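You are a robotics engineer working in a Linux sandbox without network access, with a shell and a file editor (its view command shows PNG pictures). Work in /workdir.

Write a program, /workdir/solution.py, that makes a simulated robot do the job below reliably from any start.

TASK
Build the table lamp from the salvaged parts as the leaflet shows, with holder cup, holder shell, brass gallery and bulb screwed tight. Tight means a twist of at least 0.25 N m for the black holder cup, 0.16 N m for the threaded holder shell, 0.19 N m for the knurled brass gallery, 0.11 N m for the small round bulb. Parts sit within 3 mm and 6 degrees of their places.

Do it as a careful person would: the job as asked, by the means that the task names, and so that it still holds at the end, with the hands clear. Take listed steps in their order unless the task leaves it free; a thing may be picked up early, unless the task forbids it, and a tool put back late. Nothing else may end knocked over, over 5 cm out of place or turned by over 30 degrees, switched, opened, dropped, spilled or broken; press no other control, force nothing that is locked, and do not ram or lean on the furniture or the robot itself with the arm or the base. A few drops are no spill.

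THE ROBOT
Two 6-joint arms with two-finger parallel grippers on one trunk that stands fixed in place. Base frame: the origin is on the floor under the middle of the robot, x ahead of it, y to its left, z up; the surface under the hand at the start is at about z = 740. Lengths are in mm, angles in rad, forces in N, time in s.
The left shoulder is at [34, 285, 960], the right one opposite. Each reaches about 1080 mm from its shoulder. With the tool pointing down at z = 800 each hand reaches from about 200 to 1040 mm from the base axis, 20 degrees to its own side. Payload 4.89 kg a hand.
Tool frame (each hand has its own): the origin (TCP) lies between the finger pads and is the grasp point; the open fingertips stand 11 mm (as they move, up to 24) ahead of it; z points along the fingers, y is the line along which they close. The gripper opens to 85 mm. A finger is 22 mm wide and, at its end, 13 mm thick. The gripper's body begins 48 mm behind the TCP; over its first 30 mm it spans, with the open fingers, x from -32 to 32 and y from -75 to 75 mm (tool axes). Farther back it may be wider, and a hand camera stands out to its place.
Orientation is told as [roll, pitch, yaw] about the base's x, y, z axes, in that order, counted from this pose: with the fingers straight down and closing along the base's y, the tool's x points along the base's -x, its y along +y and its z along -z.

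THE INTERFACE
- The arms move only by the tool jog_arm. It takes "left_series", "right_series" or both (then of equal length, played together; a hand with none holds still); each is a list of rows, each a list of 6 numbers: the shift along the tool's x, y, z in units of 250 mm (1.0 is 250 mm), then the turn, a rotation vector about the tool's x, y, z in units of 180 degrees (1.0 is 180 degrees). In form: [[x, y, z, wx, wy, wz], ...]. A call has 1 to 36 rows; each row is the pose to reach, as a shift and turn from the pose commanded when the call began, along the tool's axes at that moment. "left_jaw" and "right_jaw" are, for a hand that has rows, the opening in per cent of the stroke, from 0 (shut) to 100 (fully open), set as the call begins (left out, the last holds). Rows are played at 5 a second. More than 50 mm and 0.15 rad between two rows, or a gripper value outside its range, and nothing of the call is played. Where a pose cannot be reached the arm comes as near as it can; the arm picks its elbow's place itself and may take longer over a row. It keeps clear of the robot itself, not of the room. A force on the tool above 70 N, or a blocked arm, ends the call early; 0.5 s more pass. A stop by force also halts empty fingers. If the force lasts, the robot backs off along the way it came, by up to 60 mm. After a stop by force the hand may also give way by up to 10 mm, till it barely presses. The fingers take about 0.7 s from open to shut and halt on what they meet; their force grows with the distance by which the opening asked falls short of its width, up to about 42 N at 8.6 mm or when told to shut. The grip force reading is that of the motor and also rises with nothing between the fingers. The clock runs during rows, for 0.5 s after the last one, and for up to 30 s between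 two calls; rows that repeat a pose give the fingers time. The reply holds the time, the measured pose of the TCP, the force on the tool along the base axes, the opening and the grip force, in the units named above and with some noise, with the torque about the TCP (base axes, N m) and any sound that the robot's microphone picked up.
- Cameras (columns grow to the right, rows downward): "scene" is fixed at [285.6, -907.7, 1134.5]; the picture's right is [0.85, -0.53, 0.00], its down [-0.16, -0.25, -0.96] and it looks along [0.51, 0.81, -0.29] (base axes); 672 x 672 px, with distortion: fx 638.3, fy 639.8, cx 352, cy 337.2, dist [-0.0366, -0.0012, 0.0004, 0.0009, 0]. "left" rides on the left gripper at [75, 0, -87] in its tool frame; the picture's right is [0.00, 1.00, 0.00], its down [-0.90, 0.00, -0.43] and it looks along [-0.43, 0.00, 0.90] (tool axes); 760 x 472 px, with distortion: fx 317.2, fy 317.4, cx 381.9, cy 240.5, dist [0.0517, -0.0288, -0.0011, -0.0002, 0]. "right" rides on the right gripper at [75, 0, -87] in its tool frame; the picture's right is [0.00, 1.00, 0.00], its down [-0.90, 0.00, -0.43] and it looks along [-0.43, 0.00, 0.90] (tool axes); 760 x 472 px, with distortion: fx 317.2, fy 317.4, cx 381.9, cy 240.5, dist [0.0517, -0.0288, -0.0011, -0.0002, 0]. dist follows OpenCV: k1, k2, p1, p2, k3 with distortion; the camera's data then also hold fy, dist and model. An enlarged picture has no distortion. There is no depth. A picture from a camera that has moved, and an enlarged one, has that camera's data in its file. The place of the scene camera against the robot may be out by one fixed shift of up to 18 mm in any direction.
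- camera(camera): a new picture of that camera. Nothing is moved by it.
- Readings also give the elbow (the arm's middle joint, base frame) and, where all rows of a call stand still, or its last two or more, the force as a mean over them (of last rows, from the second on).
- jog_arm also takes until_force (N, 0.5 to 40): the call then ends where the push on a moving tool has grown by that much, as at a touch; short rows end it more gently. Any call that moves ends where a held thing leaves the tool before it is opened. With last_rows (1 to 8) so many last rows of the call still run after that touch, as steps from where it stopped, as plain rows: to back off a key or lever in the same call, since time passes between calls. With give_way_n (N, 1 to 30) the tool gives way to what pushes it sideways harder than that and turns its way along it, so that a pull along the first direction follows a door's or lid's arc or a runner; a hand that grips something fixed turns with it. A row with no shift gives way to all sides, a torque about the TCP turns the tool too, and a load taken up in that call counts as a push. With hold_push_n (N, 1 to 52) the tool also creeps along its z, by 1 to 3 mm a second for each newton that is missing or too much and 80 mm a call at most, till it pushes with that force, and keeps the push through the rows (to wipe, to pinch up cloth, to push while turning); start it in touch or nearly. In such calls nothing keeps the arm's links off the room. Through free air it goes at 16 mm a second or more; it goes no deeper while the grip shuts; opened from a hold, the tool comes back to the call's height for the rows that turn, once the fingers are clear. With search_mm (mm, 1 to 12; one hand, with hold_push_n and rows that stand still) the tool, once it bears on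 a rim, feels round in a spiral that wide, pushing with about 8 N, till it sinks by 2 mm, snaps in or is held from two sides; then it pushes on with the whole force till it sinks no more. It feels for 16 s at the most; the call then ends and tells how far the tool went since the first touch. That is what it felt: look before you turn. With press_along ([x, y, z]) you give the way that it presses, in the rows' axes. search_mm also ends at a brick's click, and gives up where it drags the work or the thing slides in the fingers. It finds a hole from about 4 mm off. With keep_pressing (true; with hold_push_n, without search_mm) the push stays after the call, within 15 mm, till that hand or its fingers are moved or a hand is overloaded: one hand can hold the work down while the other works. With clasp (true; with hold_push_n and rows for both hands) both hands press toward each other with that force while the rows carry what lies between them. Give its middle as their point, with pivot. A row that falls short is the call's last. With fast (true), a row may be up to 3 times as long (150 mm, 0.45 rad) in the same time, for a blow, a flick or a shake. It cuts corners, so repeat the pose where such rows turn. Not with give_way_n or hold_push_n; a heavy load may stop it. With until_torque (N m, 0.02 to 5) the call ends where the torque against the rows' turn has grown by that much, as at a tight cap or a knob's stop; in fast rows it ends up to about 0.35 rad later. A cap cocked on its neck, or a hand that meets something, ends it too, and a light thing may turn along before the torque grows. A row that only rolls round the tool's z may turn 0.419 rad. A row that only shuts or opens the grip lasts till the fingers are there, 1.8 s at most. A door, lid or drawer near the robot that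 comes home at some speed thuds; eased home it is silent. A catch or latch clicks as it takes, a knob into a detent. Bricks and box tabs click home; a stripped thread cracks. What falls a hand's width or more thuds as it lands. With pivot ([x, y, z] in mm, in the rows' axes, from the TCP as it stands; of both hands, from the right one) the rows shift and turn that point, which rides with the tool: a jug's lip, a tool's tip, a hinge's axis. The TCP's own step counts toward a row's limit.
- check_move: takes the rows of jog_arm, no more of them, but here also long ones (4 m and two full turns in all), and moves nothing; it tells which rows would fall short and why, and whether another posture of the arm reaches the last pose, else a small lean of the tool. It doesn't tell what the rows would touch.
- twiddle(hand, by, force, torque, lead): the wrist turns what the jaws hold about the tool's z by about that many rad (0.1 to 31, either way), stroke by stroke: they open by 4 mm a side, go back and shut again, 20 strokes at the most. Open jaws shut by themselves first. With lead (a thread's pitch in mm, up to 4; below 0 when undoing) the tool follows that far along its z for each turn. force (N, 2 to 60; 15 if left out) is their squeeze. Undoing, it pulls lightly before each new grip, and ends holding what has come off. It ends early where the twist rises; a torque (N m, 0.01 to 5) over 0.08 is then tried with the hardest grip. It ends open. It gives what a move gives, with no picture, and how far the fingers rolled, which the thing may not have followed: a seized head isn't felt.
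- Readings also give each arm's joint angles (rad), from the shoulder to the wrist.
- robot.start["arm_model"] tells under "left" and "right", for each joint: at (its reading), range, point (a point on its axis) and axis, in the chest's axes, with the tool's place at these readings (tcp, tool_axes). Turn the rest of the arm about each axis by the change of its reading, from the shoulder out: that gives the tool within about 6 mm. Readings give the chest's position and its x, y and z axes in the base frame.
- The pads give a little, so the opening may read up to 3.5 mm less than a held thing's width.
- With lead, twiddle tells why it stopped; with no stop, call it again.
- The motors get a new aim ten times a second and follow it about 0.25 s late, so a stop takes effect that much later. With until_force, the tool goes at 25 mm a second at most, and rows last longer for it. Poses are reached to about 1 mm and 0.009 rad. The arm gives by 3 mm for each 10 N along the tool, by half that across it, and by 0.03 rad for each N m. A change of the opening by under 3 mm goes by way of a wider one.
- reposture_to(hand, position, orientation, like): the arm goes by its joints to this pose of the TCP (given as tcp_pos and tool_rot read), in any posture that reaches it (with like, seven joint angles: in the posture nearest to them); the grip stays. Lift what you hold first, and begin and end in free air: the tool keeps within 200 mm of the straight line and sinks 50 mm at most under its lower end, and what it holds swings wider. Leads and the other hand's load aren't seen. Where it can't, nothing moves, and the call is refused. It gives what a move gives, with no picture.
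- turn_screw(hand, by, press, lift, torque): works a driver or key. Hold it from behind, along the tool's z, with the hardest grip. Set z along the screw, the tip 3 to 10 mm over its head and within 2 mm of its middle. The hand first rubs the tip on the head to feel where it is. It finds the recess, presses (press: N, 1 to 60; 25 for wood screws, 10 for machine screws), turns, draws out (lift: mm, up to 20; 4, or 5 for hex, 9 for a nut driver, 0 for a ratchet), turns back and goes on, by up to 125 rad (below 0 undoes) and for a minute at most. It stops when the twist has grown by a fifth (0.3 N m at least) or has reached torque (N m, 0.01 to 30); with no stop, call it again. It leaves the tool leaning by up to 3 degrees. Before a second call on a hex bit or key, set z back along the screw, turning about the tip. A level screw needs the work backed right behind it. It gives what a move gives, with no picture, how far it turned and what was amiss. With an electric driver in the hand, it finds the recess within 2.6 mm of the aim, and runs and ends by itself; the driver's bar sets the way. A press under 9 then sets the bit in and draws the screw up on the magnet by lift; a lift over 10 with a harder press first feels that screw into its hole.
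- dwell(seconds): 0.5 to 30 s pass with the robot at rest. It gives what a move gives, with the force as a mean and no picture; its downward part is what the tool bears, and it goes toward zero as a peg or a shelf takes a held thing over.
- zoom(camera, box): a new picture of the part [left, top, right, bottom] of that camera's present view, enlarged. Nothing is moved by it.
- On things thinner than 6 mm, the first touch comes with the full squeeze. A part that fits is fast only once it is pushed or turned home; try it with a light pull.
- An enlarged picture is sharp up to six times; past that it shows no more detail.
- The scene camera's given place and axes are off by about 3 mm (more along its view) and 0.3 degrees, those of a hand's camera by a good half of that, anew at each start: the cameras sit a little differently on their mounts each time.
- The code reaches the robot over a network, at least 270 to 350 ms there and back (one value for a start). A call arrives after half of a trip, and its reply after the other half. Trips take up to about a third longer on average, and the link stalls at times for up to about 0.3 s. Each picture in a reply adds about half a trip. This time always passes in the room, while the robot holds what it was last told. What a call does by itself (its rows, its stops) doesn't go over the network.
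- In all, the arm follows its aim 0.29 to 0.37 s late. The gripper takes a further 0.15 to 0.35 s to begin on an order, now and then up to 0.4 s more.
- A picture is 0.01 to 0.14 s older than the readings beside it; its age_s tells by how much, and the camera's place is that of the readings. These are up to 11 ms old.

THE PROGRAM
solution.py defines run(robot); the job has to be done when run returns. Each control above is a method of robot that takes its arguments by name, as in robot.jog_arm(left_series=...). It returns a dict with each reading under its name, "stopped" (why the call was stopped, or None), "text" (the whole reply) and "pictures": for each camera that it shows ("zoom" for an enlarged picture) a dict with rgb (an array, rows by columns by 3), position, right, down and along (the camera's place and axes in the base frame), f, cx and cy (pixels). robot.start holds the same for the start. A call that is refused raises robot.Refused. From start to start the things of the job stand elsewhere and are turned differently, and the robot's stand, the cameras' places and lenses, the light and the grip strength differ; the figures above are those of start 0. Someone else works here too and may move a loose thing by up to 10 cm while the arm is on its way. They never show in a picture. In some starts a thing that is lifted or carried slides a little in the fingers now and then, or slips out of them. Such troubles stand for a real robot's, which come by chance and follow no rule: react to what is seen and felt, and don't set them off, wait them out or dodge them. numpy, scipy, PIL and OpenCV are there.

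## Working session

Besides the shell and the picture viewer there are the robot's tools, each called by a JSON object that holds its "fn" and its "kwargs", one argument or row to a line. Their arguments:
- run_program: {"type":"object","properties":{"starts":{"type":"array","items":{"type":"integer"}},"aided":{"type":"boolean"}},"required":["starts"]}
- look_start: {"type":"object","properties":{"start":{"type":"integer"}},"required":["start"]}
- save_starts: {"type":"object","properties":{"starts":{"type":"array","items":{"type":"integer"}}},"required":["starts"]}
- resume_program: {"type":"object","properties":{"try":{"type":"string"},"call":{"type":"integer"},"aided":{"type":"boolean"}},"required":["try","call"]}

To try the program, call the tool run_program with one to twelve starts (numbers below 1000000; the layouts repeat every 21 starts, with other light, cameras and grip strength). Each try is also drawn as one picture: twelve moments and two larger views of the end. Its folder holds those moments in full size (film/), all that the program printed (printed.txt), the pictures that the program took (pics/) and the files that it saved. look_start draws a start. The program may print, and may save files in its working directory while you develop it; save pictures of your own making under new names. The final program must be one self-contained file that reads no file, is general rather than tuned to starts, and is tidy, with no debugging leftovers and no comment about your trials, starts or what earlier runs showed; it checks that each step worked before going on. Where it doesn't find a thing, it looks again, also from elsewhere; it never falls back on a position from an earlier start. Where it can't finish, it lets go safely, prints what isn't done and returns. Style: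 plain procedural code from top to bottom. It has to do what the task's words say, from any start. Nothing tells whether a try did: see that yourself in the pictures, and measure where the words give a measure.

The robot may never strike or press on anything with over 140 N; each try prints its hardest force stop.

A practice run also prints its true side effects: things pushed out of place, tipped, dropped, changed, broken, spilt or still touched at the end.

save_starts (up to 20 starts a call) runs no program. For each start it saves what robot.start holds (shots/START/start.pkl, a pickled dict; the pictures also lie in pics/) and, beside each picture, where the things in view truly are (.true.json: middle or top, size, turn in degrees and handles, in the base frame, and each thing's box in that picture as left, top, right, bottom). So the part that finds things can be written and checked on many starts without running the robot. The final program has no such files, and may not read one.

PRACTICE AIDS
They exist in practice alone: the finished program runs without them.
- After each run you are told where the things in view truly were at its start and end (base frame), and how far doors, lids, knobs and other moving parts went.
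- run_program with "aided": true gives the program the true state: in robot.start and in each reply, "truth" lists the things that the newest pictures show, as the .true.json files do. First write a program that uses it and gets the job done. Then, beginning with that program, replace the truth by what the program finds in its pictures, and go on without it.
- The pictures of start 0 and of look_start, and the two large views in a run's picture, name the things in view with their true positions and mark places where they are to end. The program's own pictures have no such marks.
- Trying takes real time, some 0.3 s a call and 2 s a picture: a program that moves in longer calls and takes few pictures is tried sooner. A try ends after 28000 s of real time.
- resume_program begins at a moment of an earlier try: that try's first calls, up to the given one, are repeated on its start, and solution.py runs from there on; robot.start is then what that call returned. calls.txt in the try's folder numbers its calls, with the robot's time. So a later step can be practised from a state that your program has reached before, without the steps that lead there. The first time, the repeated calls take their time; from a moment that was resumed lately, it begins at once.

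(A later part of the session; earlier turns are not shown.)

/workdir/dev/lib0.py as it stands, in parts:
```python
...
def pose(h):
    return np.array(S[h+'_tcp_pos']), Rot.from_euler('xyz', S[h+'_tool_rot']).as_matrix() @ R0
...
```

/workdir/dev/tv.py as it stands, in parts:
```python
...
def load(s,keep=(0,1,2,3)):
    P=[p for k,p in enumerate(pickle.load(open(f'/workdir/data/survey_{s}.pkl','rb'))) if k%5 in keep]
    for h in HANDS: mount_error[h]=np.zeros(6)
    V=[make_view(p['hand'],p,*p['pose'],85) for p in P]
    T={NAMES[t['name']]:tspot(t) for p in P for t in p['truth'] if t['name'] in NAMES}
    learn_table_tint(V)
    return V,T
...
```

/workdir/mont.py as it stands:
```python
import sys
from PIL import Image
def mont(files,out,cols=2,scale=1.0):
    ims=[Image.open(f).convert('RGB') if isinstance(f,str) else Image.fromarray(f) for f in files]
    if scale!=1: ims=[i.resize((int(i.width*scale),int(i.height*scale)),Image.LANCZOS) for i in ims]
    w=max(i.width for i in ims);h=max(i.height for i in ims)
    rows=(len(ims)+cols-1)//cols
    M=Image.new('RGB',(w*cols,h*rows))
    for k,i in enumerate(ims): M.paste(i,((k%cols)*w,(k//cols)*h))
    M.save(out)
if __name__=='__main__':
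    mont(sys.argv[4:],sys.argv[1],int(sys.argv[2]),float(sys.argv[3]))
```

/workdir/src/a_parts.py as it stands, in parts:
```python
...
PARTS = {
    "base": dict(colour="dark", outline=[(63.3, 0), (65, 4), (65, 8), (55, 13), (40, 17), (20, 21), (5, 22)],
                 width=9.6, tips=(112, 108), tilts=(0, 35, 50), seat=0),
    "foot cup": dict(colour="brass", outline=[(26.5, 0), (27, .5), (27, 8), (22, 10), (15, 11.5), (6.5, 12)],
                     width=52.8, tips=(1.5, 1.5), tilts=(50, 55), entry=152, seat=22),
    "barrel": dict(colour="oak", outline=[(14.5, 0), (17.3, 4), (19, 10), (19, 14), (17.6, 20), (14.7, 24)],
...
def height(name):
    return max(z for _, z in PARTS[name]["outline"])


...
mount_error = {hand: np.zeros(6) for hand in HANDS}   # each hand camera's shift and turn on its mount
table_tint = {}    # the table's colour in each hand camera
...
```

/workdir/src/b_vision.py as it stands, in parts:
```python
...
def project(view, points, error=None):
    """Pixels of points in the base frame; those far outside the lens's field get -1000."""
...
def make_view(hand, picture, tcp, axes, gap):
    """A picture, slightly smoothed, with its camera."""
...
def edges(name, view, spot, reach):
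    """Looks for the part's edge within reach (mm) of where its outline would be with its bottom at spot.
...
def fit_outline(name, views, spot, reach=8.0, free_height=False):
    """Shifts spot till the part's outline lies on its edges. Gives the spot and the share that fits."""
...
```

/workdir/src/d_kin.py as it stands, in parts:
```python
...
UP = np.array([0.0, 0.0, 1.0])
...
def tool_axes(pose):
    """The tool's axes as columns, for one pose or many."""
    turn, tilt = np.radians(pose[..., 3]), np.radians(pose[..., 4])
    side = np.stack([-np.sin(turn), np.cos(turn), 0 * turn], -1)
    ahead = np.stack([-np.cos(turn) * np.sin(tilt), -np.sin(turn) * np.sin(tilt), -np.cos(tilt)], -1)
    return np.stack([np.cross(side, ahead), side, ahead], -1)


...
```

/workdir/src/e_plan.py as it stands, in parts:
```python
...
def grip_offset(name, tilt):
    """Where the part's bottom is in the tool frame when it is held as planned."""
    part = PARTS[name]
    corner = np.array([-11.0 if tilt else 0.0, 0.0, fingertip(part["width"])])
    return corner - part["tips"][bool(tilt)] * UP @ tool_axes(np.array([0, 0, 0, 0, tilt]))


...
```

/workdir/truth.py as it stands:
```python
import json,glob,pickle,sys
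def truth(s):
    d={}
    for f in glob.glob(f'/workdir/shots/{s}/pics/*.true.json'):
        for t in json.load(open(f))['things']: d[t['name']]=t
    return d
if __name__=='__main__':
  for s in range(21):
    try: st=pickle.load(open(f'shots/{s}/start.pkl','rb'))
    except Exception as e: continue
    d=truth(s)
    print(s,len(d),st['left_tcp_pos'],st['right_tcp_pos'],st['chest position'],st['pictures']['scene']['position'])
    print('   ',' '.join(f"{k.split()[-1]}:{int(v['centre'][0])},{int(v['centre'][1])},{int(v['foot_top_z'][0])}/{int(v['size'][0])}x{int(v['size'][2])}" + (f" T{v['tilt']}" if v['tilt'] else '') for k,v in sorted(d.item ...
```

```bash
cd /workdir/runs && for s in 8 9 12 13; do echo == $s; n=$(grep -n "< put_on False" 013_start$s/log.txt | head -1 | cut -d: -f1); sed -n "$((n-32)),$((n))p" 013_start$s/log.txt | cut -c1-190 | grep -v "recheck\|travel\|let_go" | tail -22; done
```

```text
== 8
 265.4         T disc [762. -30. 891.] tilt 0 yaw -29.0  inhand [ 0.6 -0.1 23. ]
 266.7       #114 l 1  [760.6 -29.9 921.1  90.3   0.2] F [ 0.1  0.4 -0.7] Tz -0.01 gap 40.1  
 267.9       #115 l 1  [760.5 -30.2 920.   89.8   0.2] F [-0.3 -0.2 -0.8] Tz 0.01 gap 40.1  
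 269.2       #116 l 1  [761.1 -29.1 920.9  89.8  -0.3] F [ 0.2 -1.6  0.5] Tz 0.02 gap 40.1  
 269.2         T disc [761. -29. 891.] tilt 0 yaw -29.0  inhand [ 0.   0.2 22.9]
 270.5       #117 l 1  [761.3 -29.2 920.6  90.3  -0.1] F [ 1.4 -1.4  2.2] Tz 0.02 gap 40.1  
 270.5   > lower_onto_lamp (left, disc, [ 2.2 -0.  24.5]) 
 272.6        #118 l 4 until_force=4 [760.9 -30.9 910.   90.2   0.1] F [ 1.2 -3.5 -0.8] Tz -0.02 gap 40.1 ose now lies on the row's line, as far along as the tool got 
 272.6          T disc [761. -32. 878.] tilt 4 yaw -28.0  inhand [ 1.1 -0.1 23. ]
 297.7        #119 l 5 hold_push_n=8 search_mm=4 [762.2 -31.6 855.5  89.8  -0.6] F [-5.8  4.3 10.7] Tz 0.0 gap 40.1  [0.9, -0.9, -1.2]
 297.7          T disc [762. -32. 826.] tilt 0 yaw -28.0  inhand [ 0.6  0.1 22.5]
 299.0        #120 l 2 until_force=6 give_way_n=2 [762.  -31.7 854.5  89.8  -0.7] F [-0.3  0.4 -0.3] Tz -0.02 gap 40.1 ose now lies on the row's line, as far along as the tool got 
 304.2        #121 l 5 hold_push_n=8 search_mm=4 [760.4 -31.6 854.6  89.9  -0.3] F [ 1.4 -0.4  0.5] Tz 0.02 gap 40.1 d from two sides; the commanded pose is now the measured one [-1.7, 0.3, 
 304.2          T disc [760. -32. 826.] tilt 1 yaw -27.0  inhand [ 0.5  0.6 21.6]
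 305.6        #122 l 2 until_force=6 give_way_n=2 [760.5 -31.8 854.5  89.8  -0.3] F [ 0.7 -1.   2.3] Tz 0.01 gap 40.1 ose now lies on the row's line, as far along as the tool got 
 323.2        #123 l 5 hold_push_n=8 search_mm=4 [761.2 -33.  854.4  90.   -1.7] F [-11.5  10.4  10.5] Tz 0.02 gap 40.1  [0.7, -1.2, -0.1]
 324.6        #124 l 2 until_force=6 give_way_n=2 [761.  -32.8 854.3  90.1  -1.6] F [-1.9  0.9  0.7] Tz -0.03 gap 40.1 ose now lies on the row's line, as far along as the tool got 
 330.1        #125 l 5 hold_push_n=8 search_mm=4 [759.7 -32.  854.3  90.1  -1.2] F [ 0.9 -1.2  0.2] Tz 0.02 gap 40.1 d from two sides; the commanded pose is now the measured one [-1.6, 1.0, 
 330.1   < lower_onto_lamp False
 331.8        #126 l 1 left_jaw=60.35 [759.7 -32.1 854.3  90.1  -1.2] F [ 0.  -0.4 -0.1] Tz 0.01 gap 52.1  
 333.5        #127 l 3  [758.8 -33.8 917.3  90.1  -1.2] F [ 0.4 -0.2  0. ] Tz 0.02 gap 52.1  
 333.5  < put_on False
== 9
 535.2        #250 l 2 until_force=6 give_way_n=2 [694.6 156.9 935.3   0.1  -0.5] F [-0.3  0.3  1.4] Tz 0.02 gap 29.2 ose now lies on the row's line, as far along as the tool got 
 543.2        #251 l 5 hold_push_n=8 search_mm=4 [693.8 155.9 935.5   1.2  -1. ] F [ 2.   2.6 -0.1] Tz -0.03 gap 29.2 d from two sides; the commanded pose is now the measured one [-0.8, -1.1
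 544.6        #252 l 2 until_force=6 give_way_n=2 [693.9 156.  935.5   1.2  -1. ] F [-0.6  0.2  0.7] Tz 0.02 gap 29.2 ose now lies on the row's line, as far along as the tool got 
 562.3        #253 l 5 hold_push_n=8 search_mm=4 [696.1 154.5 935.8   2.7  -0.9] F [-5.5  7.8  7.9] Tz 0.01 gap 29.2  [2.2, -1.3, 0.5]
 562.3          T insert [696. 155. 892.] tilt 1 yaw -31.0  inhand [ 0.5  0.  30.8]
 563.6        #254 l 2 until_force=6 give_way_n=2 [694.9 156.  935.3   2.9  -0.7] F [-2.4  3.5  0.5] Tz -0.02 gap 29.2 ose now lies on the row's line, as far along as the tool got 
 581.3        #255 l 5 hold_push_n=8 search_mm=4 [698.4 156.7 936.4   6.5  -0.1] F [-10.7   0.1  10. ] Tz 0.02 gap 29.2  [3.5, 0.6, 0.9]
 581.3          T disc [697. 157. 827.] tilt 1 yaw -22.0 
 581.3          T ball [696. 157. 841.] tilt 1 yaw 15.0 
 581.3          T sleeve [697. 156. 869.] tilt 1 yaw 92.0  inhand [ 1.6 -0.8 60.4]
 581.3          T insert [698. 157. 893.] tilt 1 yaw -27.0  inhand [ 0.4  0.2 30.4]
 581.3          T holder cup [697. 157. 882.] tilt 1 yaw 117.0  inhand [ 1.4  0.3 39.4]
 581.3   < lower_onto_lamp False
 584.4        #256 l 1 left_jaw=49.53 [695.8 156.8 935.5   6.6   0.4] F [ 1.2  0.2 -0.1] Tz 0.01 gap 42.4  
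 584.4          T foot cup [694. 158. 762.] tilt 0 yaw -175.0 
 584.4          T disc [695. 157. 826.] tilt 0 yaw -22.0 
 584.4          T ball [694. 157. 840.] tilt 0 yaw 14.0 
 584.4          T sleeve [694. 157. 868.] tilt 0 yaw 91.0  inhand [ 1.3 -0.1 60.5]
 584.4          T insert [695. 157. 892.] tilt 0 yaw -27.0  inhand [ 0.6  0.  30.5]
 584.4          T holder cup [695. 157. 882.] tilt 0 yaw 117.0  inhand [ 0.5 -0.1 39.5]
 585.7        #257 l 1  [700.6 156.6 947.5   6.6  -0.6] F [ 0.4 -0.3 -0.5] Tz -0.01 gap 42.4  
 585.7  < put_on False
== 12
 648.3          T reel [ 744. -248.  799.] tilt 2 yaw 99.0 
 648.3          T disc [ 744. -248.  827.] tilt 2 yaw 46.0 
 648.3          T ball [ 743. -248.  841.] tilt 2 yaw 119.0 
 648.3          T sleeve [ 743. -249.  869.] tilt 2 yaw -50.0 
 648.3          T insert [ 743. -249.  893.] tilt 2 yaw 16.0  inhand [-23.9   0.2  41.7]
 648.3          T holder cup [ 743. -249.  883.] tilt 2 yaw -160.0  inhand [-28.8   0.3  48. ]
 648.3          T shell [ 742. -249.  910.] tilt 2 yaw -25.0  inhand [-9.8  0.1 22.2]
 648.3   < lower_onto_lamp False
 650.9        #272 r 1 right_jaw=62.24 [ 736.7 -247.6  953.   170.7   37.9] F [ 0.  -0.6  1. ] Tz 0.0 gap 52.9  
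 650.9          T base [ 746.  -246.8  740. ] tilt 0 yaw -95.0 
 650.9          T foot cup [ 747. -247.  762.] tilt 0 yaw -70.0 
 650.9          T barrel [ 747. -248.  774.] tilt 0 yaw 45.0 
 650.9          T reel [ 746. -247.  798.] tilt 0 yaw 99.0 
 650.9          T disc [ 746. -247.  826.] tilt 0 yaw 46.0 
 650.9          T ball [ 746. -247.  840.] tilt 0 yaw 120.0 
 650.9          T sleeve [ 747. -247.  868.] tilt 0 yaw -50.0 
 650.9          T insert [ 746. -247.  892.] tilt 0 yaw 16.0  inhand [-22.4  -1.7  43.5]
 650.9          T holder cup [ 746. -247.  882.] tilt 0 yaw -160.0  inhand [-27.9  -1.6  50.6]
 650.9          T shell [ 746. -247.  909.] tilt 0 yaw -22.0  inhand [-8.2 -1.9 25.3]
 652.6        #273 r 3  [ 707.2 -245.3  984.5  170.8   37.1] F [-0.5  0.2  0.8] Tz -0.03 gap 52.9  
 653.9        #274 r 1  [ 709.2 -243.1  988.5  170.8   37.6] F [-0.1  0.5  0.1] Tz 0.01 gap 52.9  
 653.9  < put_on False
== 13
 919.9       #465 r 1  [ 688.8  -65.5 1071.   170.3   -0.1] F [-0.8 -0.4 -0.2] Tz 0.02 gap 57.4  
 921.1       #466 r 1  [ 687.5  -65.2 1070.5  169.8   -0. ] F [ 0.  -0.8  0.2] Tz 0.01 gap 57.4  
 922.2       #467 r 1  [ 688.2  -65.8 1070.9  169.9    0.1] F [ 0.4 -0.1 -1.4] Tz 0.01 gap 57.4  
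 923.4       #468 r 1  [ 688.7  -64.4 1070.5  169.9    0.1] F [ 0.3  0.6 -1. ] Tz -0.01 gap 57.4  
 923.4         T shade [687. -64. 991.] tilt 0 yaw -21.0  inhand [-1.8 -0.2 39.5]
 923.4   > lower_onto_lamp (right, shade, [ 3.1  2.2 73.8]) 
 925.2        #469 r 4 until_force=4 [ 688.5  -65.8 1059.1  170.4   -0.3] F [-0.5  0.7 -1.1] Tz 0.02 gap 57.4  
 925.2          T shade [687. -65. 980.] tilt 1 yaw -21.0  inhand [-1.4 -0.5 39.1]
 928.3        #470 r 12 until_force=6 give_way_n=2 [ 689.   -65.4 1014.8  170.4    0.1] F [0.  0.3 0.8] Tz 0.0 gap 57.4 ose now lies on the row's line, as far along as the tool got 
 928.3          T shade [688. -65. 936.] tilt 0 yaw -21.0  inhand [-1.1 -0.2 38.8]
 933.4        #471 r 5 hold_push_n=8 search_mm=4 [ 690.6  -67.9 1007.8  170.4    0.5] F [0.5 1.  1.1] Tz 0.01 gap 57.4 d from two sides; the commanded pose is now the measured one [1.7, -2.7
 933.4          T shade [690. -68. 929.] tilt 0 yaw -21.0  inhand [-0.9  0.2 38.8]
 934.7        #472 r 2 until_force=6 give_way_n=2 [ 690.6  -67.9 1007.8  170.4    0.5] F [ 0.8  0.2 -0.1] Tz -0.02 gap 57.4 ose now lies on the row's line, as far along as the tool got 
 952.2        #473 r 5 hold_push_n=8 search_mm=4 [ 690.6  -67.7 1007.   169.2    0.6] F [-0.2 -0.8  8.5] Tz 0.04 gap 57.4  [-0.1, 0.3, -0.7]
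 953.6        #474 r 2 until_force=6 give_way_n=2 [ 690.5  -67.8 1007.   169.9    0.7] F [1.3 0.  1.2] Tz -0.01 gap 57.4 ose now lies on the row's line, as far along as the tool got 
 971.2        #475 r 5 hold_push_n=8 search_mm=4 [ 691.   -67.8 1006.5  170.7    0.4] F [-0.9  1.   5.6] Tz -0.02 gap 57.4  [0.6, 0.1, -0.5]
 972.5        #476 r 2 until_force=6 give_way_n=2 [ 690.9  -67.6 1006.5  170.1    0.9] F [ 0.8 -0.6  1.2] Tz -0.03 gap 57.4 ose now lies on the row's line, as far along as the tool got 
 990.1        #477 r 5 hold_push_n=8 search_mm=4 [ 690.5  -67.3 1006.   169.2    0.9] F [ 1.3 -1.8  5.7] Tz -0.08 gap 57.4  [-0.3, 0.3, -0.5]
 990.1   < lower_onto_lamp False
 992.5        #478 r 1 right_jaw=82.12 [ 690.6  -67.3 1006.   169.3    0.8] F [-0.2  0.6  1.1] Tz -0.02 gap 69.8  
 993.9        #479 r 2  [ 689.8  -66.5 1037.7  170.3    0.5] F [-0.9 -0.3 -0.7] Tz -0.04 gap 69.8  
 993.9  < put_on False
```

```bash
cd /workdir && cat > dev/ana1.py <<'E'
import sys,re,glob,collections
D=collections.defaultdict(list)
for d in sys.argv[1:]:
    L=open(d+'/log.txt').read().split('\n'); s=d.split('start')[1]
    for i,l in enumerate(L):
        if '> measure_hold' in l:
            for m in L[i:i+5]:
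                r=re.search(r'fit (.*?) \[.*moved (\[.*?\]) share (\S+) ERR (\[.*\])',m)
                if r: D[r[1]].append('%s:%s %s'%(s,re.sub(r'\s+',',',r[4].strip('[] ')),r[3][1:]))
for k,v in D.items(): print(k,' | '.join(v))
E
python3 dev/ana1.py runs/012* runs/013*; grep -h "measure_hold\|< grasp" runs/013_start8/log.txt
```

```text
foot cup 0:0.,-0.2,0.6 .93 | 3:-0.3,0.3,0.2 .97 | 1:-0.6,0.3,0.1 .98 | 10:0.4,0.8,0.8 .89 | 11:-0.1,-0.7,0.2 .00 | 12:1.,0.7,0.3 .92 | 13:0.3,-0.5,-0.6 .95 | 2:0.4,0.3,0.9 .96 | 4:-0.3,0.2,-0.6 .92 | 6:1.,-0.5,0.2 .00 | 8:-0.1,0.4,0.9 .94 | 9:-1.1,0.5,1. .96
barrel 0:-0.2,0.1,0.4 .95 | 3:-0.3,0.2,-0.2 .97 | 1:-0.1,0.1,0.6 .97 | 10:-0.1,0.6,-0.8 .98 | 11:0.8,0.4,0.8 .98 | 12:0.6,0.6,0.3 .93 | 13:-0.5,0.3,0.3 .96 | 2:0.2,0.7,0.3 .95 | 4:-0.3,-0.,0.1 .95 | 6:-0.,0.2,0.7 .99 | 8:0.2,-0.,0.1 .94 | 9:-0.6,0.4,0.2 .93
reel 0:0.1,-0.5,-0.1 .98 | 3:0.2,-1.2,1.3 .98 | 1:-0.6,0.6,0.3 .99 | 10:1.,0.6,-0.4 .00 | 11:1.1,-0.1,0.3 .99 | 12:-0.3,0.5,-0. .95 | 13:-0.,-0.5,-0.7 .98 | 2:0.,0.1,-0.3 .99 | 4:-1.,-0.4,0.8 .97 | 6:0.1,0.5,-0.2 .00 | 8:-0.5,0.6,0.7 .98 | 9:0.5,0.1,0. .92
disc 0:0.1,0.7,1.3 .93 | 3:-0.,-0.,0.1 .97 | 1:-0.8,0.1,0.7 .87 | 10:-0.1,0.5,-0.7 .92 | 11:-2.3,-0.6,4. .66 | 12:0.7,-0.3,0.3 .93 | 13:-0.,0.2,0.6 .94 | 2:-0.5,-0.1,-0.4 .80 | 4:-1.1,0.1,0.1 .99 | 6:-0.6,-0.3,-0.4 .77 | 8:-0.1,-1.9,5.2 .64 | 9:-1.7,-0.7,0.3 .00
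ball 0:-0.5,0.,0.3 .97 | 3:0.3,0.5,0.6 .95 | 1:-0.7,0.5,1.4 .88 | 10:-0.8,0.1,0.6 .94 | 12:0.2,-1.,1.2 .94 | 13:0.7,0.8,0.6 .95 | 2:0.4,0.2,0.4 .90 | 4:-0.8,-0.6,-0.1 .94 | 6:-0.5,0.5,0.7 .97 | 9:-0.3,0.2,0.8 .94
sleeve 0:0.3,-0.9,-0.2 .00 | 3:-0.,0.3,-0. .00 | 1:0.1,0.2,1. .00 | 10:-0.7,0.2,0.3 .00 | 12:0.3,0.3,-0.1 .99 | 13:-0.,-0.3,0.3 .00 | 2:0.1,1.1,-0.1 .00 | 4:-0.2,0.4,0.3 .00 | 6:0.2,0.1,-0.1 .96 | 9:-0.2,0.4,0.4 .00
holder cup 0:1.1,-1.5,-0.4 .74 | 3:1.6,-0.2,0.1 .71 | 1:-0.6,-1.6,-0.1 .74 | 10:0.5,0.1,0.5 .91 | 12:2.1,-1.9,0.4 .80 | 13:0.6,0.,0.2 .77 | 2:-0.8,-0.4,0.4 .77 | 4:-0.6,-0.2,0.4 .73 | 6:-1.5,-0.5,-0.8 .76 | 9:1.1,-0.1,-0.4 .79
insert 0:0.3,0.3,0.7 .88 | 3:-0.2,-0.,0.4 .87 | 1:-0.1,0.8,-0.6 .90 | 10:-0.2,0.6,0.3 .94 | 12:-0.3,0.1,0.7 .90 | 13:0.6,-0.6,-0. .87 | 2:0.9,0.2,-0.3 .90 | 4:0.1,1.2,-0.2 .94 | 6:0.,0.7,-0.2 .83 | 9:-1.6,0.9,2.7 .95
shell 0:-0.4,0.4,1. .85 | 3:-0.8,0.8,0.2 .85 | 1:-1.3,1.,0.3 .80 | 12:0.3,-0.3,4.6 .88 | 13:1.7,0.6,0.3 .81 | 2:-0.6,0.6,-0.4 .80 | 4:0.1,-0.6,0.8 .80 | 6:1.,-1.6,0.6 .84
gallery 0:0.8,0.4,0.1 .94 | 3:0.8,-0.3,0.7 .88 | 1:0.9,0.3,0.4 .90 | 13:0.7,-0.8,0.7 .91 | 2:1.4,-0.2,0.7 .89 | 4:1.2,1.1,0.5 .85 | 6:1.,-0.4,0.4 .90
bulb 0:0.5,0.3,0.6 .75 | 3:0.7,0.,0.6 .53 | 1:-0.2,0.5,0.2 .98 | 13:0.9,0.4,0.4 .43 | 2:0.4,0.6,0. .56 | 4:-0.8,-0.4,1. .48 | 6:0.9,-1.1,1.3 .78
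shade 0:0.6,1.4,0.6 .68 | 3:-0.4,0.6,0.5 .84 | 1:0.8,1.4,-0.6 .73 | 13:4.1,-2.2,5.3 .48 | 2:1.,0.5,0.6 .74 | 4:0.4,0.7,0.7 .86 | 6:-0.7,-0.6,0.8 .94
 108.5  < grasp [-12.7  -0.   21.5]
 115.3   > measure_hold (right, foot cup, [-12.7  -0.   21.5]) 
 115.3   < measure_hold [-12.3  -0.1  22. ]
 166.7  < grasp [-12.8  -0.   25.3]
 171.5   > measure_hold (right, barrel, [-12.8  -0.   25.3]) 
 171.5   < measure_hold [-12.9  -0.1  25.2]
 217.4  < grasp [-12.9   0.   23.1]
 223.4   > measure_hold (left, reel, [-12.9   0.   23.1]) 
 223.4   < measure_hold [-12.9   0.4  23.1]
 255.9  < grasp [-0.3  0.  24.5]
 261.5   > measure_hold (left, disc, [-0.3  0.  24.5]) 
 261.5   < measure_hold [ 2.2 -0.  24.5]
```

```bash
cd /workdir/runs && n=$(grep -n "> put_on (left, disc" 013_start8/log.txt | head -1 | cut -d: -f1); sed -n "$((n-14)),$((n+30))p" 013_start8/log.txt | cut -c1-190 | grep -v "recheck\|travel\|let_go"
```

```text
 244.8        fit disc [615.6  85.4 740. ] moved [0.3 1.2 0. ] share 1.00 ERR [-0.4  0.4  0. ]
 247.3       #101 l 4  [618.1  83.8 786.3  89.7   0. ] F [-1.  -0.1 -0.4] Tz 0.01 gap 57.9  
 247.3       #102 zoom left pic 23
 247.3        fit disc [615.6  85.6 740. ] moved [0.1 0.2 0. ] share 0.95 ERR [-0.4  0.6  0. ]
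 249.3       #103 l 1  [615.   85.3 786.1  90.1  -0. ] F [-0.1  0.3 -0.1] Tz -0.01 gap 57.9  
 251.1       #104 l 1 until_force=8 [615.1  87.2 768.4  90.1   0.1] F [0.3 0.6 0. ] Tz 0.04 gap 57.9  
 252.3       #105 l 1  [615.2  87.4 764.2  90.1   0.1] F [ 0.6 -0.4  0.4] Tz -0.01 gap 57.9  
 253.6       #106 l 1  [615.9  85.3 764.4  90.1  -0. ] F [-0.2 -0.9 -0.6] Tz 0.0 gap 57.9  
 255.9       #107 l 1 left_jaw=0.0 [615.8  85.3 764.5  89.8  -0. ] F [-0.2  0.2  1.2] Tz 0.0 gap 40.1  
 255.9  < grasp [-0.3  0.  24.5]
 255.9  > put_on (left, disc, [-0.3  0.  24.5]) 
 258.0       #108 l 5  [615.3  82.9 862.2  89.8  -0. ] F [0.5 0.3 0.4] Tz -0.02 gap 40.1  
 258.0         T disc [615.  82. 832.] tilt 0 yaw -28.0  inhand [ 0.9  0.3 23.2]
 261.5        #109 l 9  [762.  -33.8 933.7  89.8  -0.3] F [0.2 0.1 0.1] Tz 0.02 gap 40.1  
 261.5          T disc [762. -34. 904.] tilt 1 yaw -29.0  inhand [ 0.3 -0.1 22.7]
 261.5       #110 zoom left pic 24
 261.5        fit base [761.2 -31.7 740. ] moved [0.3 0.8 0. ] share 0.89 ERR [0.  0.3 0. ]
 261.5   > measure_hold (left, disc, [-0.3  0.  24.5]) 
 261.5        #111 zoom left pic 25
 261.5        fit disc [761.9 -35.9 909.2] moved [ 0.  -2.4  0. ] share 0.64 ERR [-0.1 -1.9  5.2]
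 261.5   < measure_hold [ 2.2 -0.  24.5]
 264.1       #112 l 1  [760.6 -28.4 931.9  90.3   0.2] F [-0.1  0.5  0. ] Tz 0.0 gap 40.1  
 264.1         T disc [761. -29. 902.] tilt 0 yaw -28.0  inhand [ 0.5 -0.4 22.9]
 265.4       #113 l 1  [761.8 -29.6 921.   89.8  -0.4] F [-0.1  0.4 -0.2] Tz 0.03 gap 40.1  
 265.4         T disc [762. -30. 891.] tilt 0 yaw -29.0  inhand [ 0.6 -0.1 23. ]
 266.7       #114 l 1  [760.6 -29.9 921.1  90.3   0.2] F [ 0.1  0.4 -0.7] Tz -0.01 gap 40.1  
 267.9       #115 l 1  [760.5 -30.2 920.   89.8   0.2] F [-0.3 -0.2 -0.8] Tz 0.01 gap 40.1  
 269.2       #116 l 1  [761.1 -29.1 920.9  89.8  -0.3] F [ 0.2 -1.6  0.5] Tz 0.02 gap 40.1  
 269.2         T disc [761. -29. 891.] tilt 0 yaw -29.0  inhand [ 0.   0.2 22.9]
 270.5       #117 l 1  [761.3 -29.2 920.6  90.3  -0.1] F [ 1.4 -1.4  2.2] Tz 0.02 gap 40.1  
 270.5   > lower_onto_lamp (left, disc, [ 2.2 -0.  24.5]) 
 272.6        #118 l 4 until_force=4 [760.9 -30.9 910.   90.2   0.1] F [ 1.2 -3.5 -0.8] Tz -0.02 gap 40.1 ose now lies on the row's line, as far along as the tool got 
 272.6          T disc [761. -32. 878.] tilt 4 yaw -28.0  inhand [ 1.1 -0.1 23. ]
 297.7        #119 l 5 hold_push_n=8 search_mm=4 [762.2 -31.6 855.5  89.8  -0.6] F [-5.8  4.3 10.7] Tz 0.0 gap 40.1  [0.9, -0.9, -1.2]
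 297.7          T disc [762. -32. 826.] tilt 0 yaw -28.0  inhand [ 0.6  0.1 22.5]
 299.0        #120 l 2 until_force=6 give_way_n=2 [762.  -31.7 854.5  89.8  -0.7] F [-0.3  0.4 -0.3] Tz -0.02 gap 40.1 ose now lies on the row's line, as far along as the tool got 
 304.2        #121 l 5 hold_push_n=8 search_mm=4 [760.4 -31.6 854.6  89.9  -0.3] F [ 1.4 -0.4  0.5] Tz 0.02 gap 40.1 d from two sides; the commanded pose is now the measured one [-1.7, 0.3, 
```

```bash
cd /workdir && cat > dev/ana2.py <<'E'
# slides in hand and moves by the co-worker
import sys,re,numpy as np
from tv import PARTS,height,tool_axes
num=lambda s:np.array(s.split(),float)
H={'bulb':72,'holder cup':29,'shade':80}
for d in sys.argv[1:]:
    L=open(d+'/log.txt').read().split('\n'); s=d.split('start')[1]; cur=None; out=[]
    for i,l in enumerate(L):
        r=re.search(r'> put_on \((\w+), (.*?), \[(.*?)\]',l)
        if r: cur=r[2]; off=num(r[3]); last=None; tilt=None
        if '> lower_onto' in l or '< put_on' in l: cur=None
        r=re.search(r'#\d+ [lr] .*?\[(.*?)\] F',l)
        if r: pose=num(r[1])
        if cur:
            r=re.search(r' T %s \[(.*?)\] tilt (\S+) .*inhand \[(.*?)\]'%cur,l)
            if r:
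                if tilt is None:
                    tilt=pose[4]; up=np.array([0,0,1.])@tool_axes(np.array([0,0,0,0,tilt])); last=off+up*H.get(cur,height(cur))/2
                p=num(r[3])
                if np.linalg.norm(p-last)>2.2: out.append('%s t%s tilt%d SLID %s T%s'%(cur,l.split()[0],tilt,(p-last).round(1),r[2]))
                last=p
    print(s,out)
E
cd dev; python3 ana2.py ../runs/012* ../runs/013*; grep -c "recheck False" ../runs/01[23]*/log.txt
```

```text
0 []
3 []
1 []
10 []
11 ['disc t261.8 tilt0 SLID [-0.2  0.1  3.9] T0']
12 ['holder cup t392.4 tilt0 SLID [2.3 0.3 0.3] T0', 'shell t574.5 tilt35 SLID [-2.4 -0.4  3.1] T1']
13 ['shade t915.3 tilt0 SLID [-0.4 -0.1  5.2] T0']
2 []
4 []
6 []
8 ['disc t258.0 tilt0 SLID [1.2 0.3 5.7] T0']
9 ['insert t514.5 tilt0 SLID [ 0.  -0.2  3.6] T0']
../runs/012_start0/log.txt:0
../runs/012_start3/log.txt:0
../runs/013_start1/log.txt:0
../runs/013_start10/log.txt:1
../runs/013_start11/log.txt:0
../runs/013_start12/log.txt:0
../runs/013_start13/log.txt:0
../runs/013_start2/log.txt:0
../runs/013_start4/log.txt:0
../runs/013_start6/log.txt:1
../runs/013_start8/log.txt:0
../runs/013_start9/log.txt:0
```

```bash
cd /workdir/runs && for s in 10 6; do echo == $s; n=$(grep -n "recheck False" 013_start$s/log.txt | head -1 | cut -d: -f1); sed -n "$((n-12)),$((n+8))p" 013_start$s/log.txt | cut -c1-190 | grep -v "travel\|let_go"; done; n=$(grep -n "> put_on (.*insert" 013_start10/log.txt | head -1 | cut -d: -f1); sed -n "$((n)),$((n+36))p" 013_start10/log.txt | cut -c1-190 | grep -v "recheck\|travel\|let_go"
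```

```text
== 10
 247.4  > plan_transfer (disc, [823.9  45.8 740. ]) 
 247.4  < plan_transfer (30.99, right, [ 804.9 -303.3  766.7 -130.    35. ])
 247.4  > grasp (right, disc, [ 804.9 -303.3  766.7 -130.    35. ]) 
 252.2        #106 r 7 right_jaw=67.41 [ 805.7 -302.5  865.5 -130.2   35.1] F [ 0.1  0.6 -0.7] Tz -0.04 gap 57.0  
 252.2       #107 camera right pic 24
 252.2   > recheck ({..}, (disc)) 
 252.2        fit disc [ 807.5 -300.3  740. ] moved [0.1 0.1 0. ] share 0.00 ERR [ -6.5 -57.3   0. ]
 252.2        #108 camera right pic 25
 252.2    > find_parts ((disc), ({..})) {taken ([738.2 244.8 740. ], [679.7 355.1 740. ], [966.1  92.4 740. ], [823.9  45.8 740. ], [694.9 -19.6 740. ], [ 890.1 -277.6  740. ], [914.7 -85.9 
 252.2    < find_parts {disc [ 814.4 -242.8  740. ]}
 252.2   < recheck False
 252.2  < grasp None
 252.2  > plan_transfer (disc, [823.9  45.8 740. ]) 
 252.2  < plan_transfer (28.60, left, [ 812.5 -239.4  766.7  120.    35. ])
 252.2  > grasp (left, disc, [ 812.5 -239.4  766.7  120.    35. ]) 
 261.4         #109 r 20 right_jaw=100.0 [ 529.8 -455.1 1076.9  -19.3    5.3] F [-0.6  0.  -0.1] Tz 0.03 gap 85.4  
 263.2         #110 r 4 right_jaw=100.0 [ 480.8 -480.6 1101.6   -0.1    0.2] F [ 1.3  0.9 -0.1] Tz 0.0 gap 85.4  
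== 6
 256.9   > recheck ({..}, (disc)) 
 256.9        fit disc [ 663.4 -190.3  740. ] moved [ 0.7 -0.5  0. ] share 0.98 ERR [ 1.4 -0.3  0. ]
 256.9   < recheck True
 259.3       #104 l 4  [ 662.4 -188.9  787.2    0.    -0.2] F [ 0.3 -0.1  0.5] Tz -0.02 gap 57.1  
 259.3         T disc [ 676. -131.  740.] tilt 0 yaw 13.0 
 259.3       #105 zoom left pic 23
 259.3         T disc [ 677. -127.  740.] tilt 0 yaw 13.0 
 259.3   > recheck ({..}, (disc)) 
 259.3        fit disc [ 663.4 -190.3  740. ] moved [0. 0. 0.] share 0.00 ERR [-13.6 -63.3   0. ]
 259.3        #106 camera left pic 24
 259.3    > find_parts ((disc), ({..})) {taken ([806.5 156.2 740. ], [994.7 -61.  740. ], [ 887.9 -373.1  740. ], [ 758.  -196.5  740. ], [727.5 -24.9 740. ], [863.9  53.9 740. ], [916.4 -92
 259.3    < find_parts {disc [ 677.7 -128.4  740. ]}
 259.3   < recheck False
 261.8       #107 l 2  [ 662.  -190.   861.3    0.     0.1] F [-0.8  0.7 -0.1] Tz 0.0 gap 57.1  
 261.8  < grasp None
 261.8  > plan_transfer (disc, [727.5 -24.9 740. ]) 
 261.8  < plan_transfer (36.20, right, [ 677.7 -128.4  764.4   40.     0. ])
 261.8  > grasp (right, disc, [ 677.7 -128.4  764.4   40.     0. ]) 
 268.8         #108 l 20 left_jaw=100.0 [ 490.3  442.1 1091.9    0.     0. ] F [-0.2  0.   0.7] Tz -0.01 gap 85.1  
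 573.3  > put_on (left, insert, [-19.1   0.   34.8]) 
 575.3       #263 l 5  [ 715.5 -240.8  861.7  129.9   34.6] F [ 0.3  0.6 -0.9] Tz -0.02 gap 29.9  
 575.3         T insert [ 718. -244.  822.] tilt 1 yaw -2.0  inhand [-11.8   0.   24.3]
 580.1        #264 l 15  [749.4 133.  971.8 130.2  35.1] F [ 0.6  0.  -0.8] Tz 0.02 gap 29.9  
 580.1          T insert [752. 129. 932.] tilt 1 yaw -2.0  inhand [-11.5   0.6  24.6]
 580.1       #265 zoom left pic 50
 580.1        fit base [823.2  45.1 740. ] moved [ 0.2 -0.5  0. ] share 0.81 ERR [-0.2  0.1  0. ]
 580.1   > measure_hold (left, insert, [-19.1   0.   34.8]) 
 580.1        #266 zoom left pic 51
 580.1        fit insert [751.8 129.6 932.3] moved [-0.4 -0.1  0. ] share 0.94 ERR [-0.2  0.6  0.3]
 580.1   < measure_hold [-19.3   0.4  34.7]
 583.1       #267 l 3  [819.5  46.5 963.2 129.9  35.1] F [-0.4  0.  -0.3] Tz -0.01 gap 29.9  
 583.1         T insert [822.  43. 923.] tilt 1 yaw -2.0  inhand [-11.5   0.3  23.9]
 584.3       #268 l 1  [821.2  49.7 954.8 129.9  35.1] F [ 0.   1.1 -0.5] Tz -0.02 gap 29.9  
 584.3         T insert [824.  46. 915.] tilt 1 yaw -2.0  inhand [-11.6   0.2  24.6]
 585.5       #269 l 1  [821.9  48.7 954.6 129.9  35.1] F [ 0.5 -1.   0.2] Tz -0.01 gap 29.9  
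 586.8       #270 l 1  [820.3  48.6 954.2 129.9  35.1] F [-0.1 -0.1  0. ] Tz -0.02 gap 29.9  
 586.8         T insert [823.  45. 915.] tilt 1 yaw -2.0  inhand [-11.4   0.2  24. ]
 588.0       #271 l 1  [820.5  48.7 955.2 130.   35. ] F [-0.7  0.4 -0.3] Tz -0.01 gap 29.9  
 589.2       #272 l 1  [820.5  48.9 954.2 130.   34.6] F [ 0.3  0.5 -1. ] Tz 0.01 gap 29.9  
 589.2   > lower_onto_lamp (left, insert, [-19.3   0.4  34.7]) 
 591.0        #273 l 4 until_force=4 [820.8  48.2 948.4 130.   34.6] F [0.4 0.2 0. ] Tz -0.03 gap 29.9 ose now lies on the row's line, as far along as the tool got 
 591.0          T insert [824.  45. 909.] tilt 1 yaw -2.0  inhand [-11.3  -0.5  24.3]
 597.5        #274 l 5 hold_push_n=8 search_mm=4 [819.8  49.4 936.  130.6  35.7] F [ 1.9 -1.6  0.3] Tz -0.03 gap 29.9 d from two sides; the commanded pose is now the measured one [-1.2, 1.1,
 597.5          T insert [823.  46. 896.] tilt 1 yaw -1.0  inhand [-11.4  -0.2  23.8]
 598.9        #275 l 2 until_force=6 give_way_n=2 [819.7  49.5 936.  130.8  36. ] F [-0.3 -0.3  1.1] Tz -0.02 gap 29.9 ose now lies on the row's line, as far along as the tool got 
 606.2        #276 l 5 hold_push_n=8 search_mm=4 [820.6  48.9 936.1 132.   35.5] F [-1.4 -0.5  1.5] Tz 0.0 gap 29.9 d from two sides; the commanded pose is now the measured one [1.2, -0.6, 0
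 607.6        #277 l 2 until_force=6 give_way_n=2 [820.5  49.  936.1 131.9  35.6] F [-0.7  0.   0.7] Tz -0.01 gap 29.9 ose now lies on the row's line, as far along as the tool got 
 613.4        #278 l 5 hold_push_n=8 search_mm=4 [818.6  49.3 936.1 133.2  36.7] F [ 5.7 -1.1 -1.7] Tz 0.0 gap 29.9 d from two sides; the commanded pose is now the measured one [-1.9, 0.2, 0
 613.4          T insert [822.  45. 896.] tilt 2 yaw 2.0  inhand [-11.2   0.7  24.2]
 614.8        #279 l 2 until_force=6 give_way_n=2 [818.8  49.3 936.  133.3  36.7] F [ 0.1 -0.1  1. ] Tz 0.01 gap 29.9 ose now lies on the row's line, as far along as the tool got 
 623.2        #280 l 5 hold_push_n=8 search_mm=4 [818.1  49.1 936.1 133.8  37.6] F [ 6.2 -0.3 -1.1] Tz -0.02 gap 29.9 d from two sides; the commanded pose is now the measured one [-0.7, -0.2
 623.2   < lower_onto_lamp False
```

```bash
cd /workdir/dev && cat >> tv.py <<'E'
def loadrun(d):
    D=pickle.load(open(d+'/dbg.pkl','rb'))
    mount_error.update(D['mount']); table_tint.update(D['tint'])
    return D
def vw(p):
    rgb=cv2.imdecode(np.frombuffer(p['png'],np.uint8),1)
    return make_view(p['hand'],dict(p,rgb=rgb),*p['pose'],p['gap'])
def draw(name,v,spot,reach=3,scale=.55):
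    e=edges(name,v,spot,reach); m=project(v,spot+e['points']); im=cv2.resize((v['rgb']//64).astype(np.uint8),None,fx=scale,fy=scale,interpolation=cv2.INTER_AREA)
    for p,q,t in zip(m,e['pixels'],e['trust']):
        cv2.circle(im,tuple((p*scale).round().astype(int).tolist()),1,(255,0,0),-1)
        if t>.3: cv2.circle(im,tuple((q*scale).round().astype(int).tolist()),1,(0,255,255),-1)
    return im
E
cat > t10.py <<'E'
from tv import *
ims=[]
for d,names in (('../runs/012_start0',['disc','holder cup','insert','shell','gallery','bulb','shade']),('../runs/013_start12',['holder cup','shell']),('../runs/013_start13',['shade']),('../runs/013_start8',['disc']),('../runs/013_start10',['insert'])):
    D=loadrun(d)
    for p in D['pics']:
        if p['ctx'] and p['ctx'][-1][0]=='measure_hold' and p['ctx'][-1][2] in names:
            n=p['ctx'][-1][2]; ims.append(draw(n,vw(p),p['T'][n][0]))
mont(ims,'../pics/held.png',3)
E
python3 t10.py
```

```text
(no output)
```

View /workdir/pics/held.png

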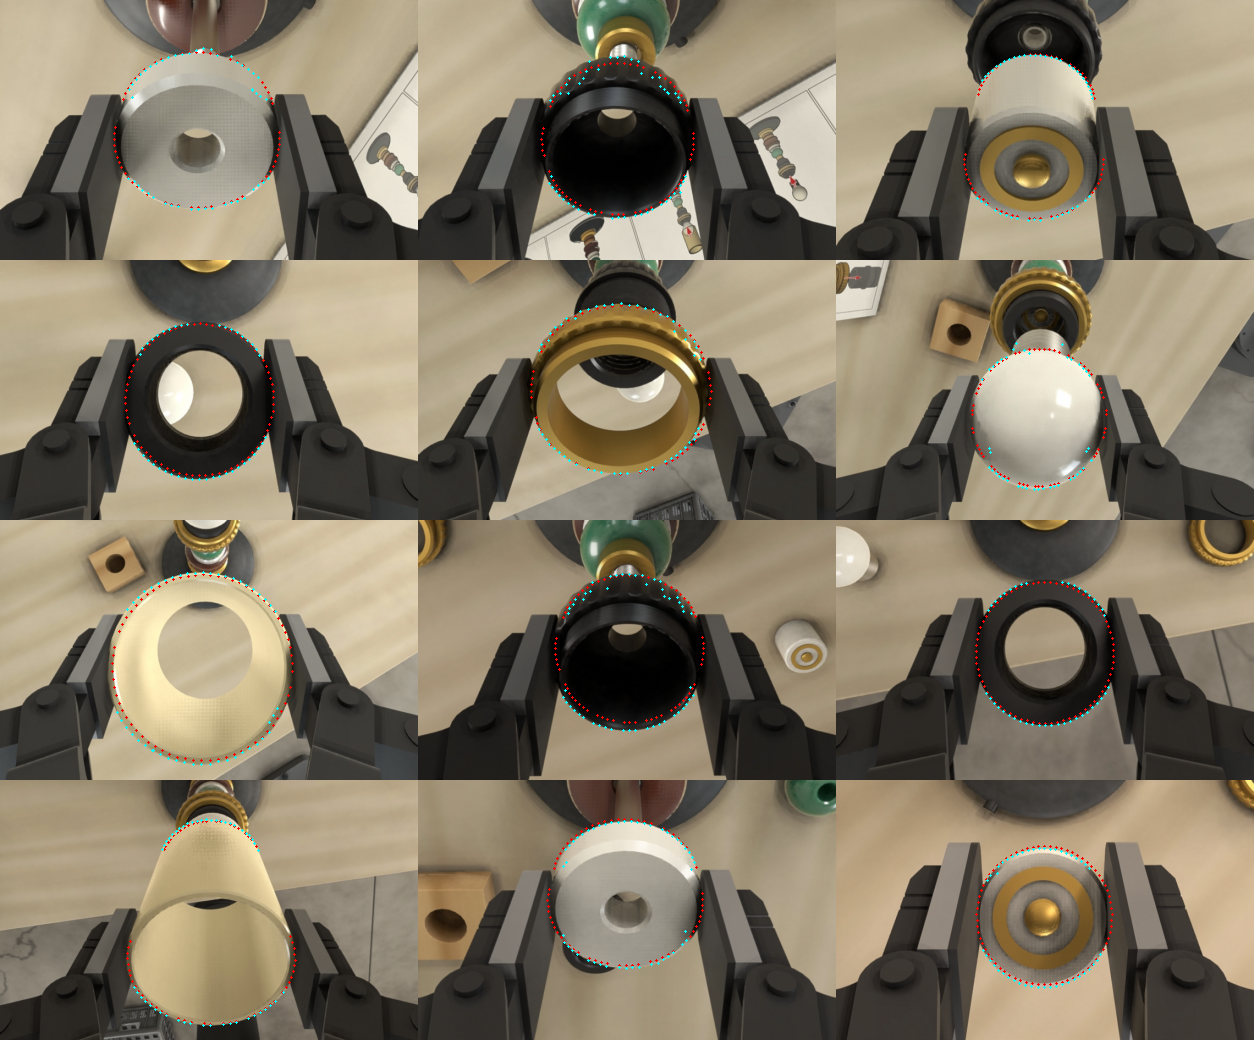

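```bash
cd /workdir/dev && cat > t11.py <<'E'
from tv import *
import collections
R=collections.defaultdict(list)
for d in sorted(glob.glob('../runs/01[23]_*')):
    D=loadrun(d)
    for p in D['pics']:
        if p['ctx'] and p['ctx'][-1][0]=='measure_hold':
            n=p['ctx'][-1][2]; t=p['T'][n][0]; v=vw(p); tcp,ax=p['pose']; tilt=round(np.degrees(np.arccos(-ax[2,2]))/5)*5
            s,sh=fit_outline(n,[v],tcp+ax@grip_offset(n,tilt),reach=6,free_height=True)
            e=s-t; fw=np.cross(ax[:,1],UP); R[n,tilt>0].append([e@fw,e@ax[:,1],e[2],sh])
for k,v in R.items():
    v=np.array(v); print(k,len(v),'mean',v.mean(0),'sd',v.std(0),'max',abs(v[:,:3]).max(0),'minshare %.2f'%v[:,3].min())
E
python3 t11.py
```

```text
('foot cup', True) 12 mean [-0.28 -0.31  0.26  0.95] sd [0.46 0.47 0.45 0.03] max [1.05 1.08 0.96] minshare 0.89
('barrel', True) 12 mean [-0.17 -0.26  3.4   1.  ] sd [0.38 0.38 0.58 0.  ] max [0.82 0.88 3.99] minshare 1.00
('reel', True) 12 mean [-0.28 -0.01  0.82  0.99] sd [0.6  0.45 0.71 0.01] max [1.11 0.82 2.06] minshare 0.95
('disc', False) 11 mean [ 0.13 -0.17 -0.34  0.89] sd [0.59 0.37 0.5  0.08] max [1.22 0.76 1.27] minshare 0.77
('ball', False) 9 mean [-0.86 -0.04  1.91  0.94] sd [0.5  0.62 0.72 0.02] max [1.35 0.99 3.33] minshare 0.90
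('sleeve', False) 7 mean [ 0.22  0.09 -0.2   1.  ] sd [0.5  0.38 0.43 0.  ] max [1.08 0.52 0.84] minshare 1.00
('holder cup', False) 9 mean [ 0.41 -0.26  0.77  0.76] sd [1.85 0.22 1.54 0.03] max [4.06 0.59 2.49] minshare 0.72
('insert', False) 9 mean [ 0.11 -0.29 -0.06  0.91] sd [0.53 0.51 0.69 0.03] max [1.26 0.89 1.52] minshare 0.84
('shell', True) 3 mean [ 0.17 -0.12  3.22  0.88] sd [0.39 0.28 0.62 0.  ] max [0.69 0.4  3.96] minshare 0.88
('gallery', False) 7 mean [ 0.17 -0.49 -1.08  0.95] sd [0.3  0.54 0.48 0.02] max [0.65 1.43 1.83] minshare 0.94
('bulb', False) 6 mean [ 0.01 -0.47  0.75  0.6 ] sd [0.69 0.46 0.44 0.14] max [1.09 1.07 1.13] minshare 0.42
('shade', True) 3 mean [-0.36 -0.5   2.48  0.95] sd [0.35 0.22 0.56 0.02] max [0.85 0.69 3.07] minshare 0.94
('shade', False) 4 mean [-0.32 -0.1   1.25  0.89] sd [0.45 0.54 0.33 0.04] max [0.99 0.75 1.65] minshare 0.85
('sleeve', True) 3 mean [ 0.02 -0.04 -0.4   1.  ] sd [0.19 0.18 0.52 0.  ] max [0.29 0.29 1.07] minshare 0.99
('shell', False) 5 mean [-0.45 -0.46  1.74  0.85] sd [1.63 0.72 1.35 0.04] max [2.6  1.65 3.18] minshare 0.79
('bulb', True) 1 mean [ 0.23 -0.52  0.19  0.97] sd [0. 0. 0. 0.] max [0.23 0.52 0.19] minshare 0.97
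('disc', True) 1 mean [ 0.52 -0.16 -0.45  0.92] sd [0. 0. 0. 0.] max [0.52 0.16 0.45] minshare 0.92
('holder cup', True) 1 mean [-0.46  0.51  3.71  1.  ] sd [0. 0. 0. 0.] max [0.46 0.51 3.71] minshare 1.00
('insert', True) 1 mean [ 0.57 -0.23 -0.15  0.94] sd [0. 0. 0. 0.] max [0.57 0.23 0.15] minshare 0.94
('ball', True) 1 mean [-0.34 -0.75  3.53  1.  ] sd [0. 0. 0. 0.] max [0.34 0.75 3.53] minshare 1.00
```

```bash
cd /workdir/dev && cat > t12.py <<'E'
from tv import *
ims=[]
for d in sorted(glob.glob('../runs/01[23]_*')):
    D=loadrun(d)
    for p in D['pics']:
        if p['ctx'] and p['ctx'][-1][0]=='measure_hold' and p['ctx'][-1][2] in ('holder cup','shell') and p['pose'][1][2,2]<-.95:
            n=p['ctx'][-1][2]; v=vw(p); v['rgb']=(np.sqrt(v['rgb']/64/255)*255*64).astype(np.uint16) if 0 else v['rgb']
            im=draw(n,v,p['T'][n][0],scale=.9)[40:,170:-170]; im=(np.power(im/255,.6)*255).astype(np.uint8); ims.append(im)
mont(ims[:12],'../pics/held.png',4)
E
python3 t12.py
```

```text
(no output)
```

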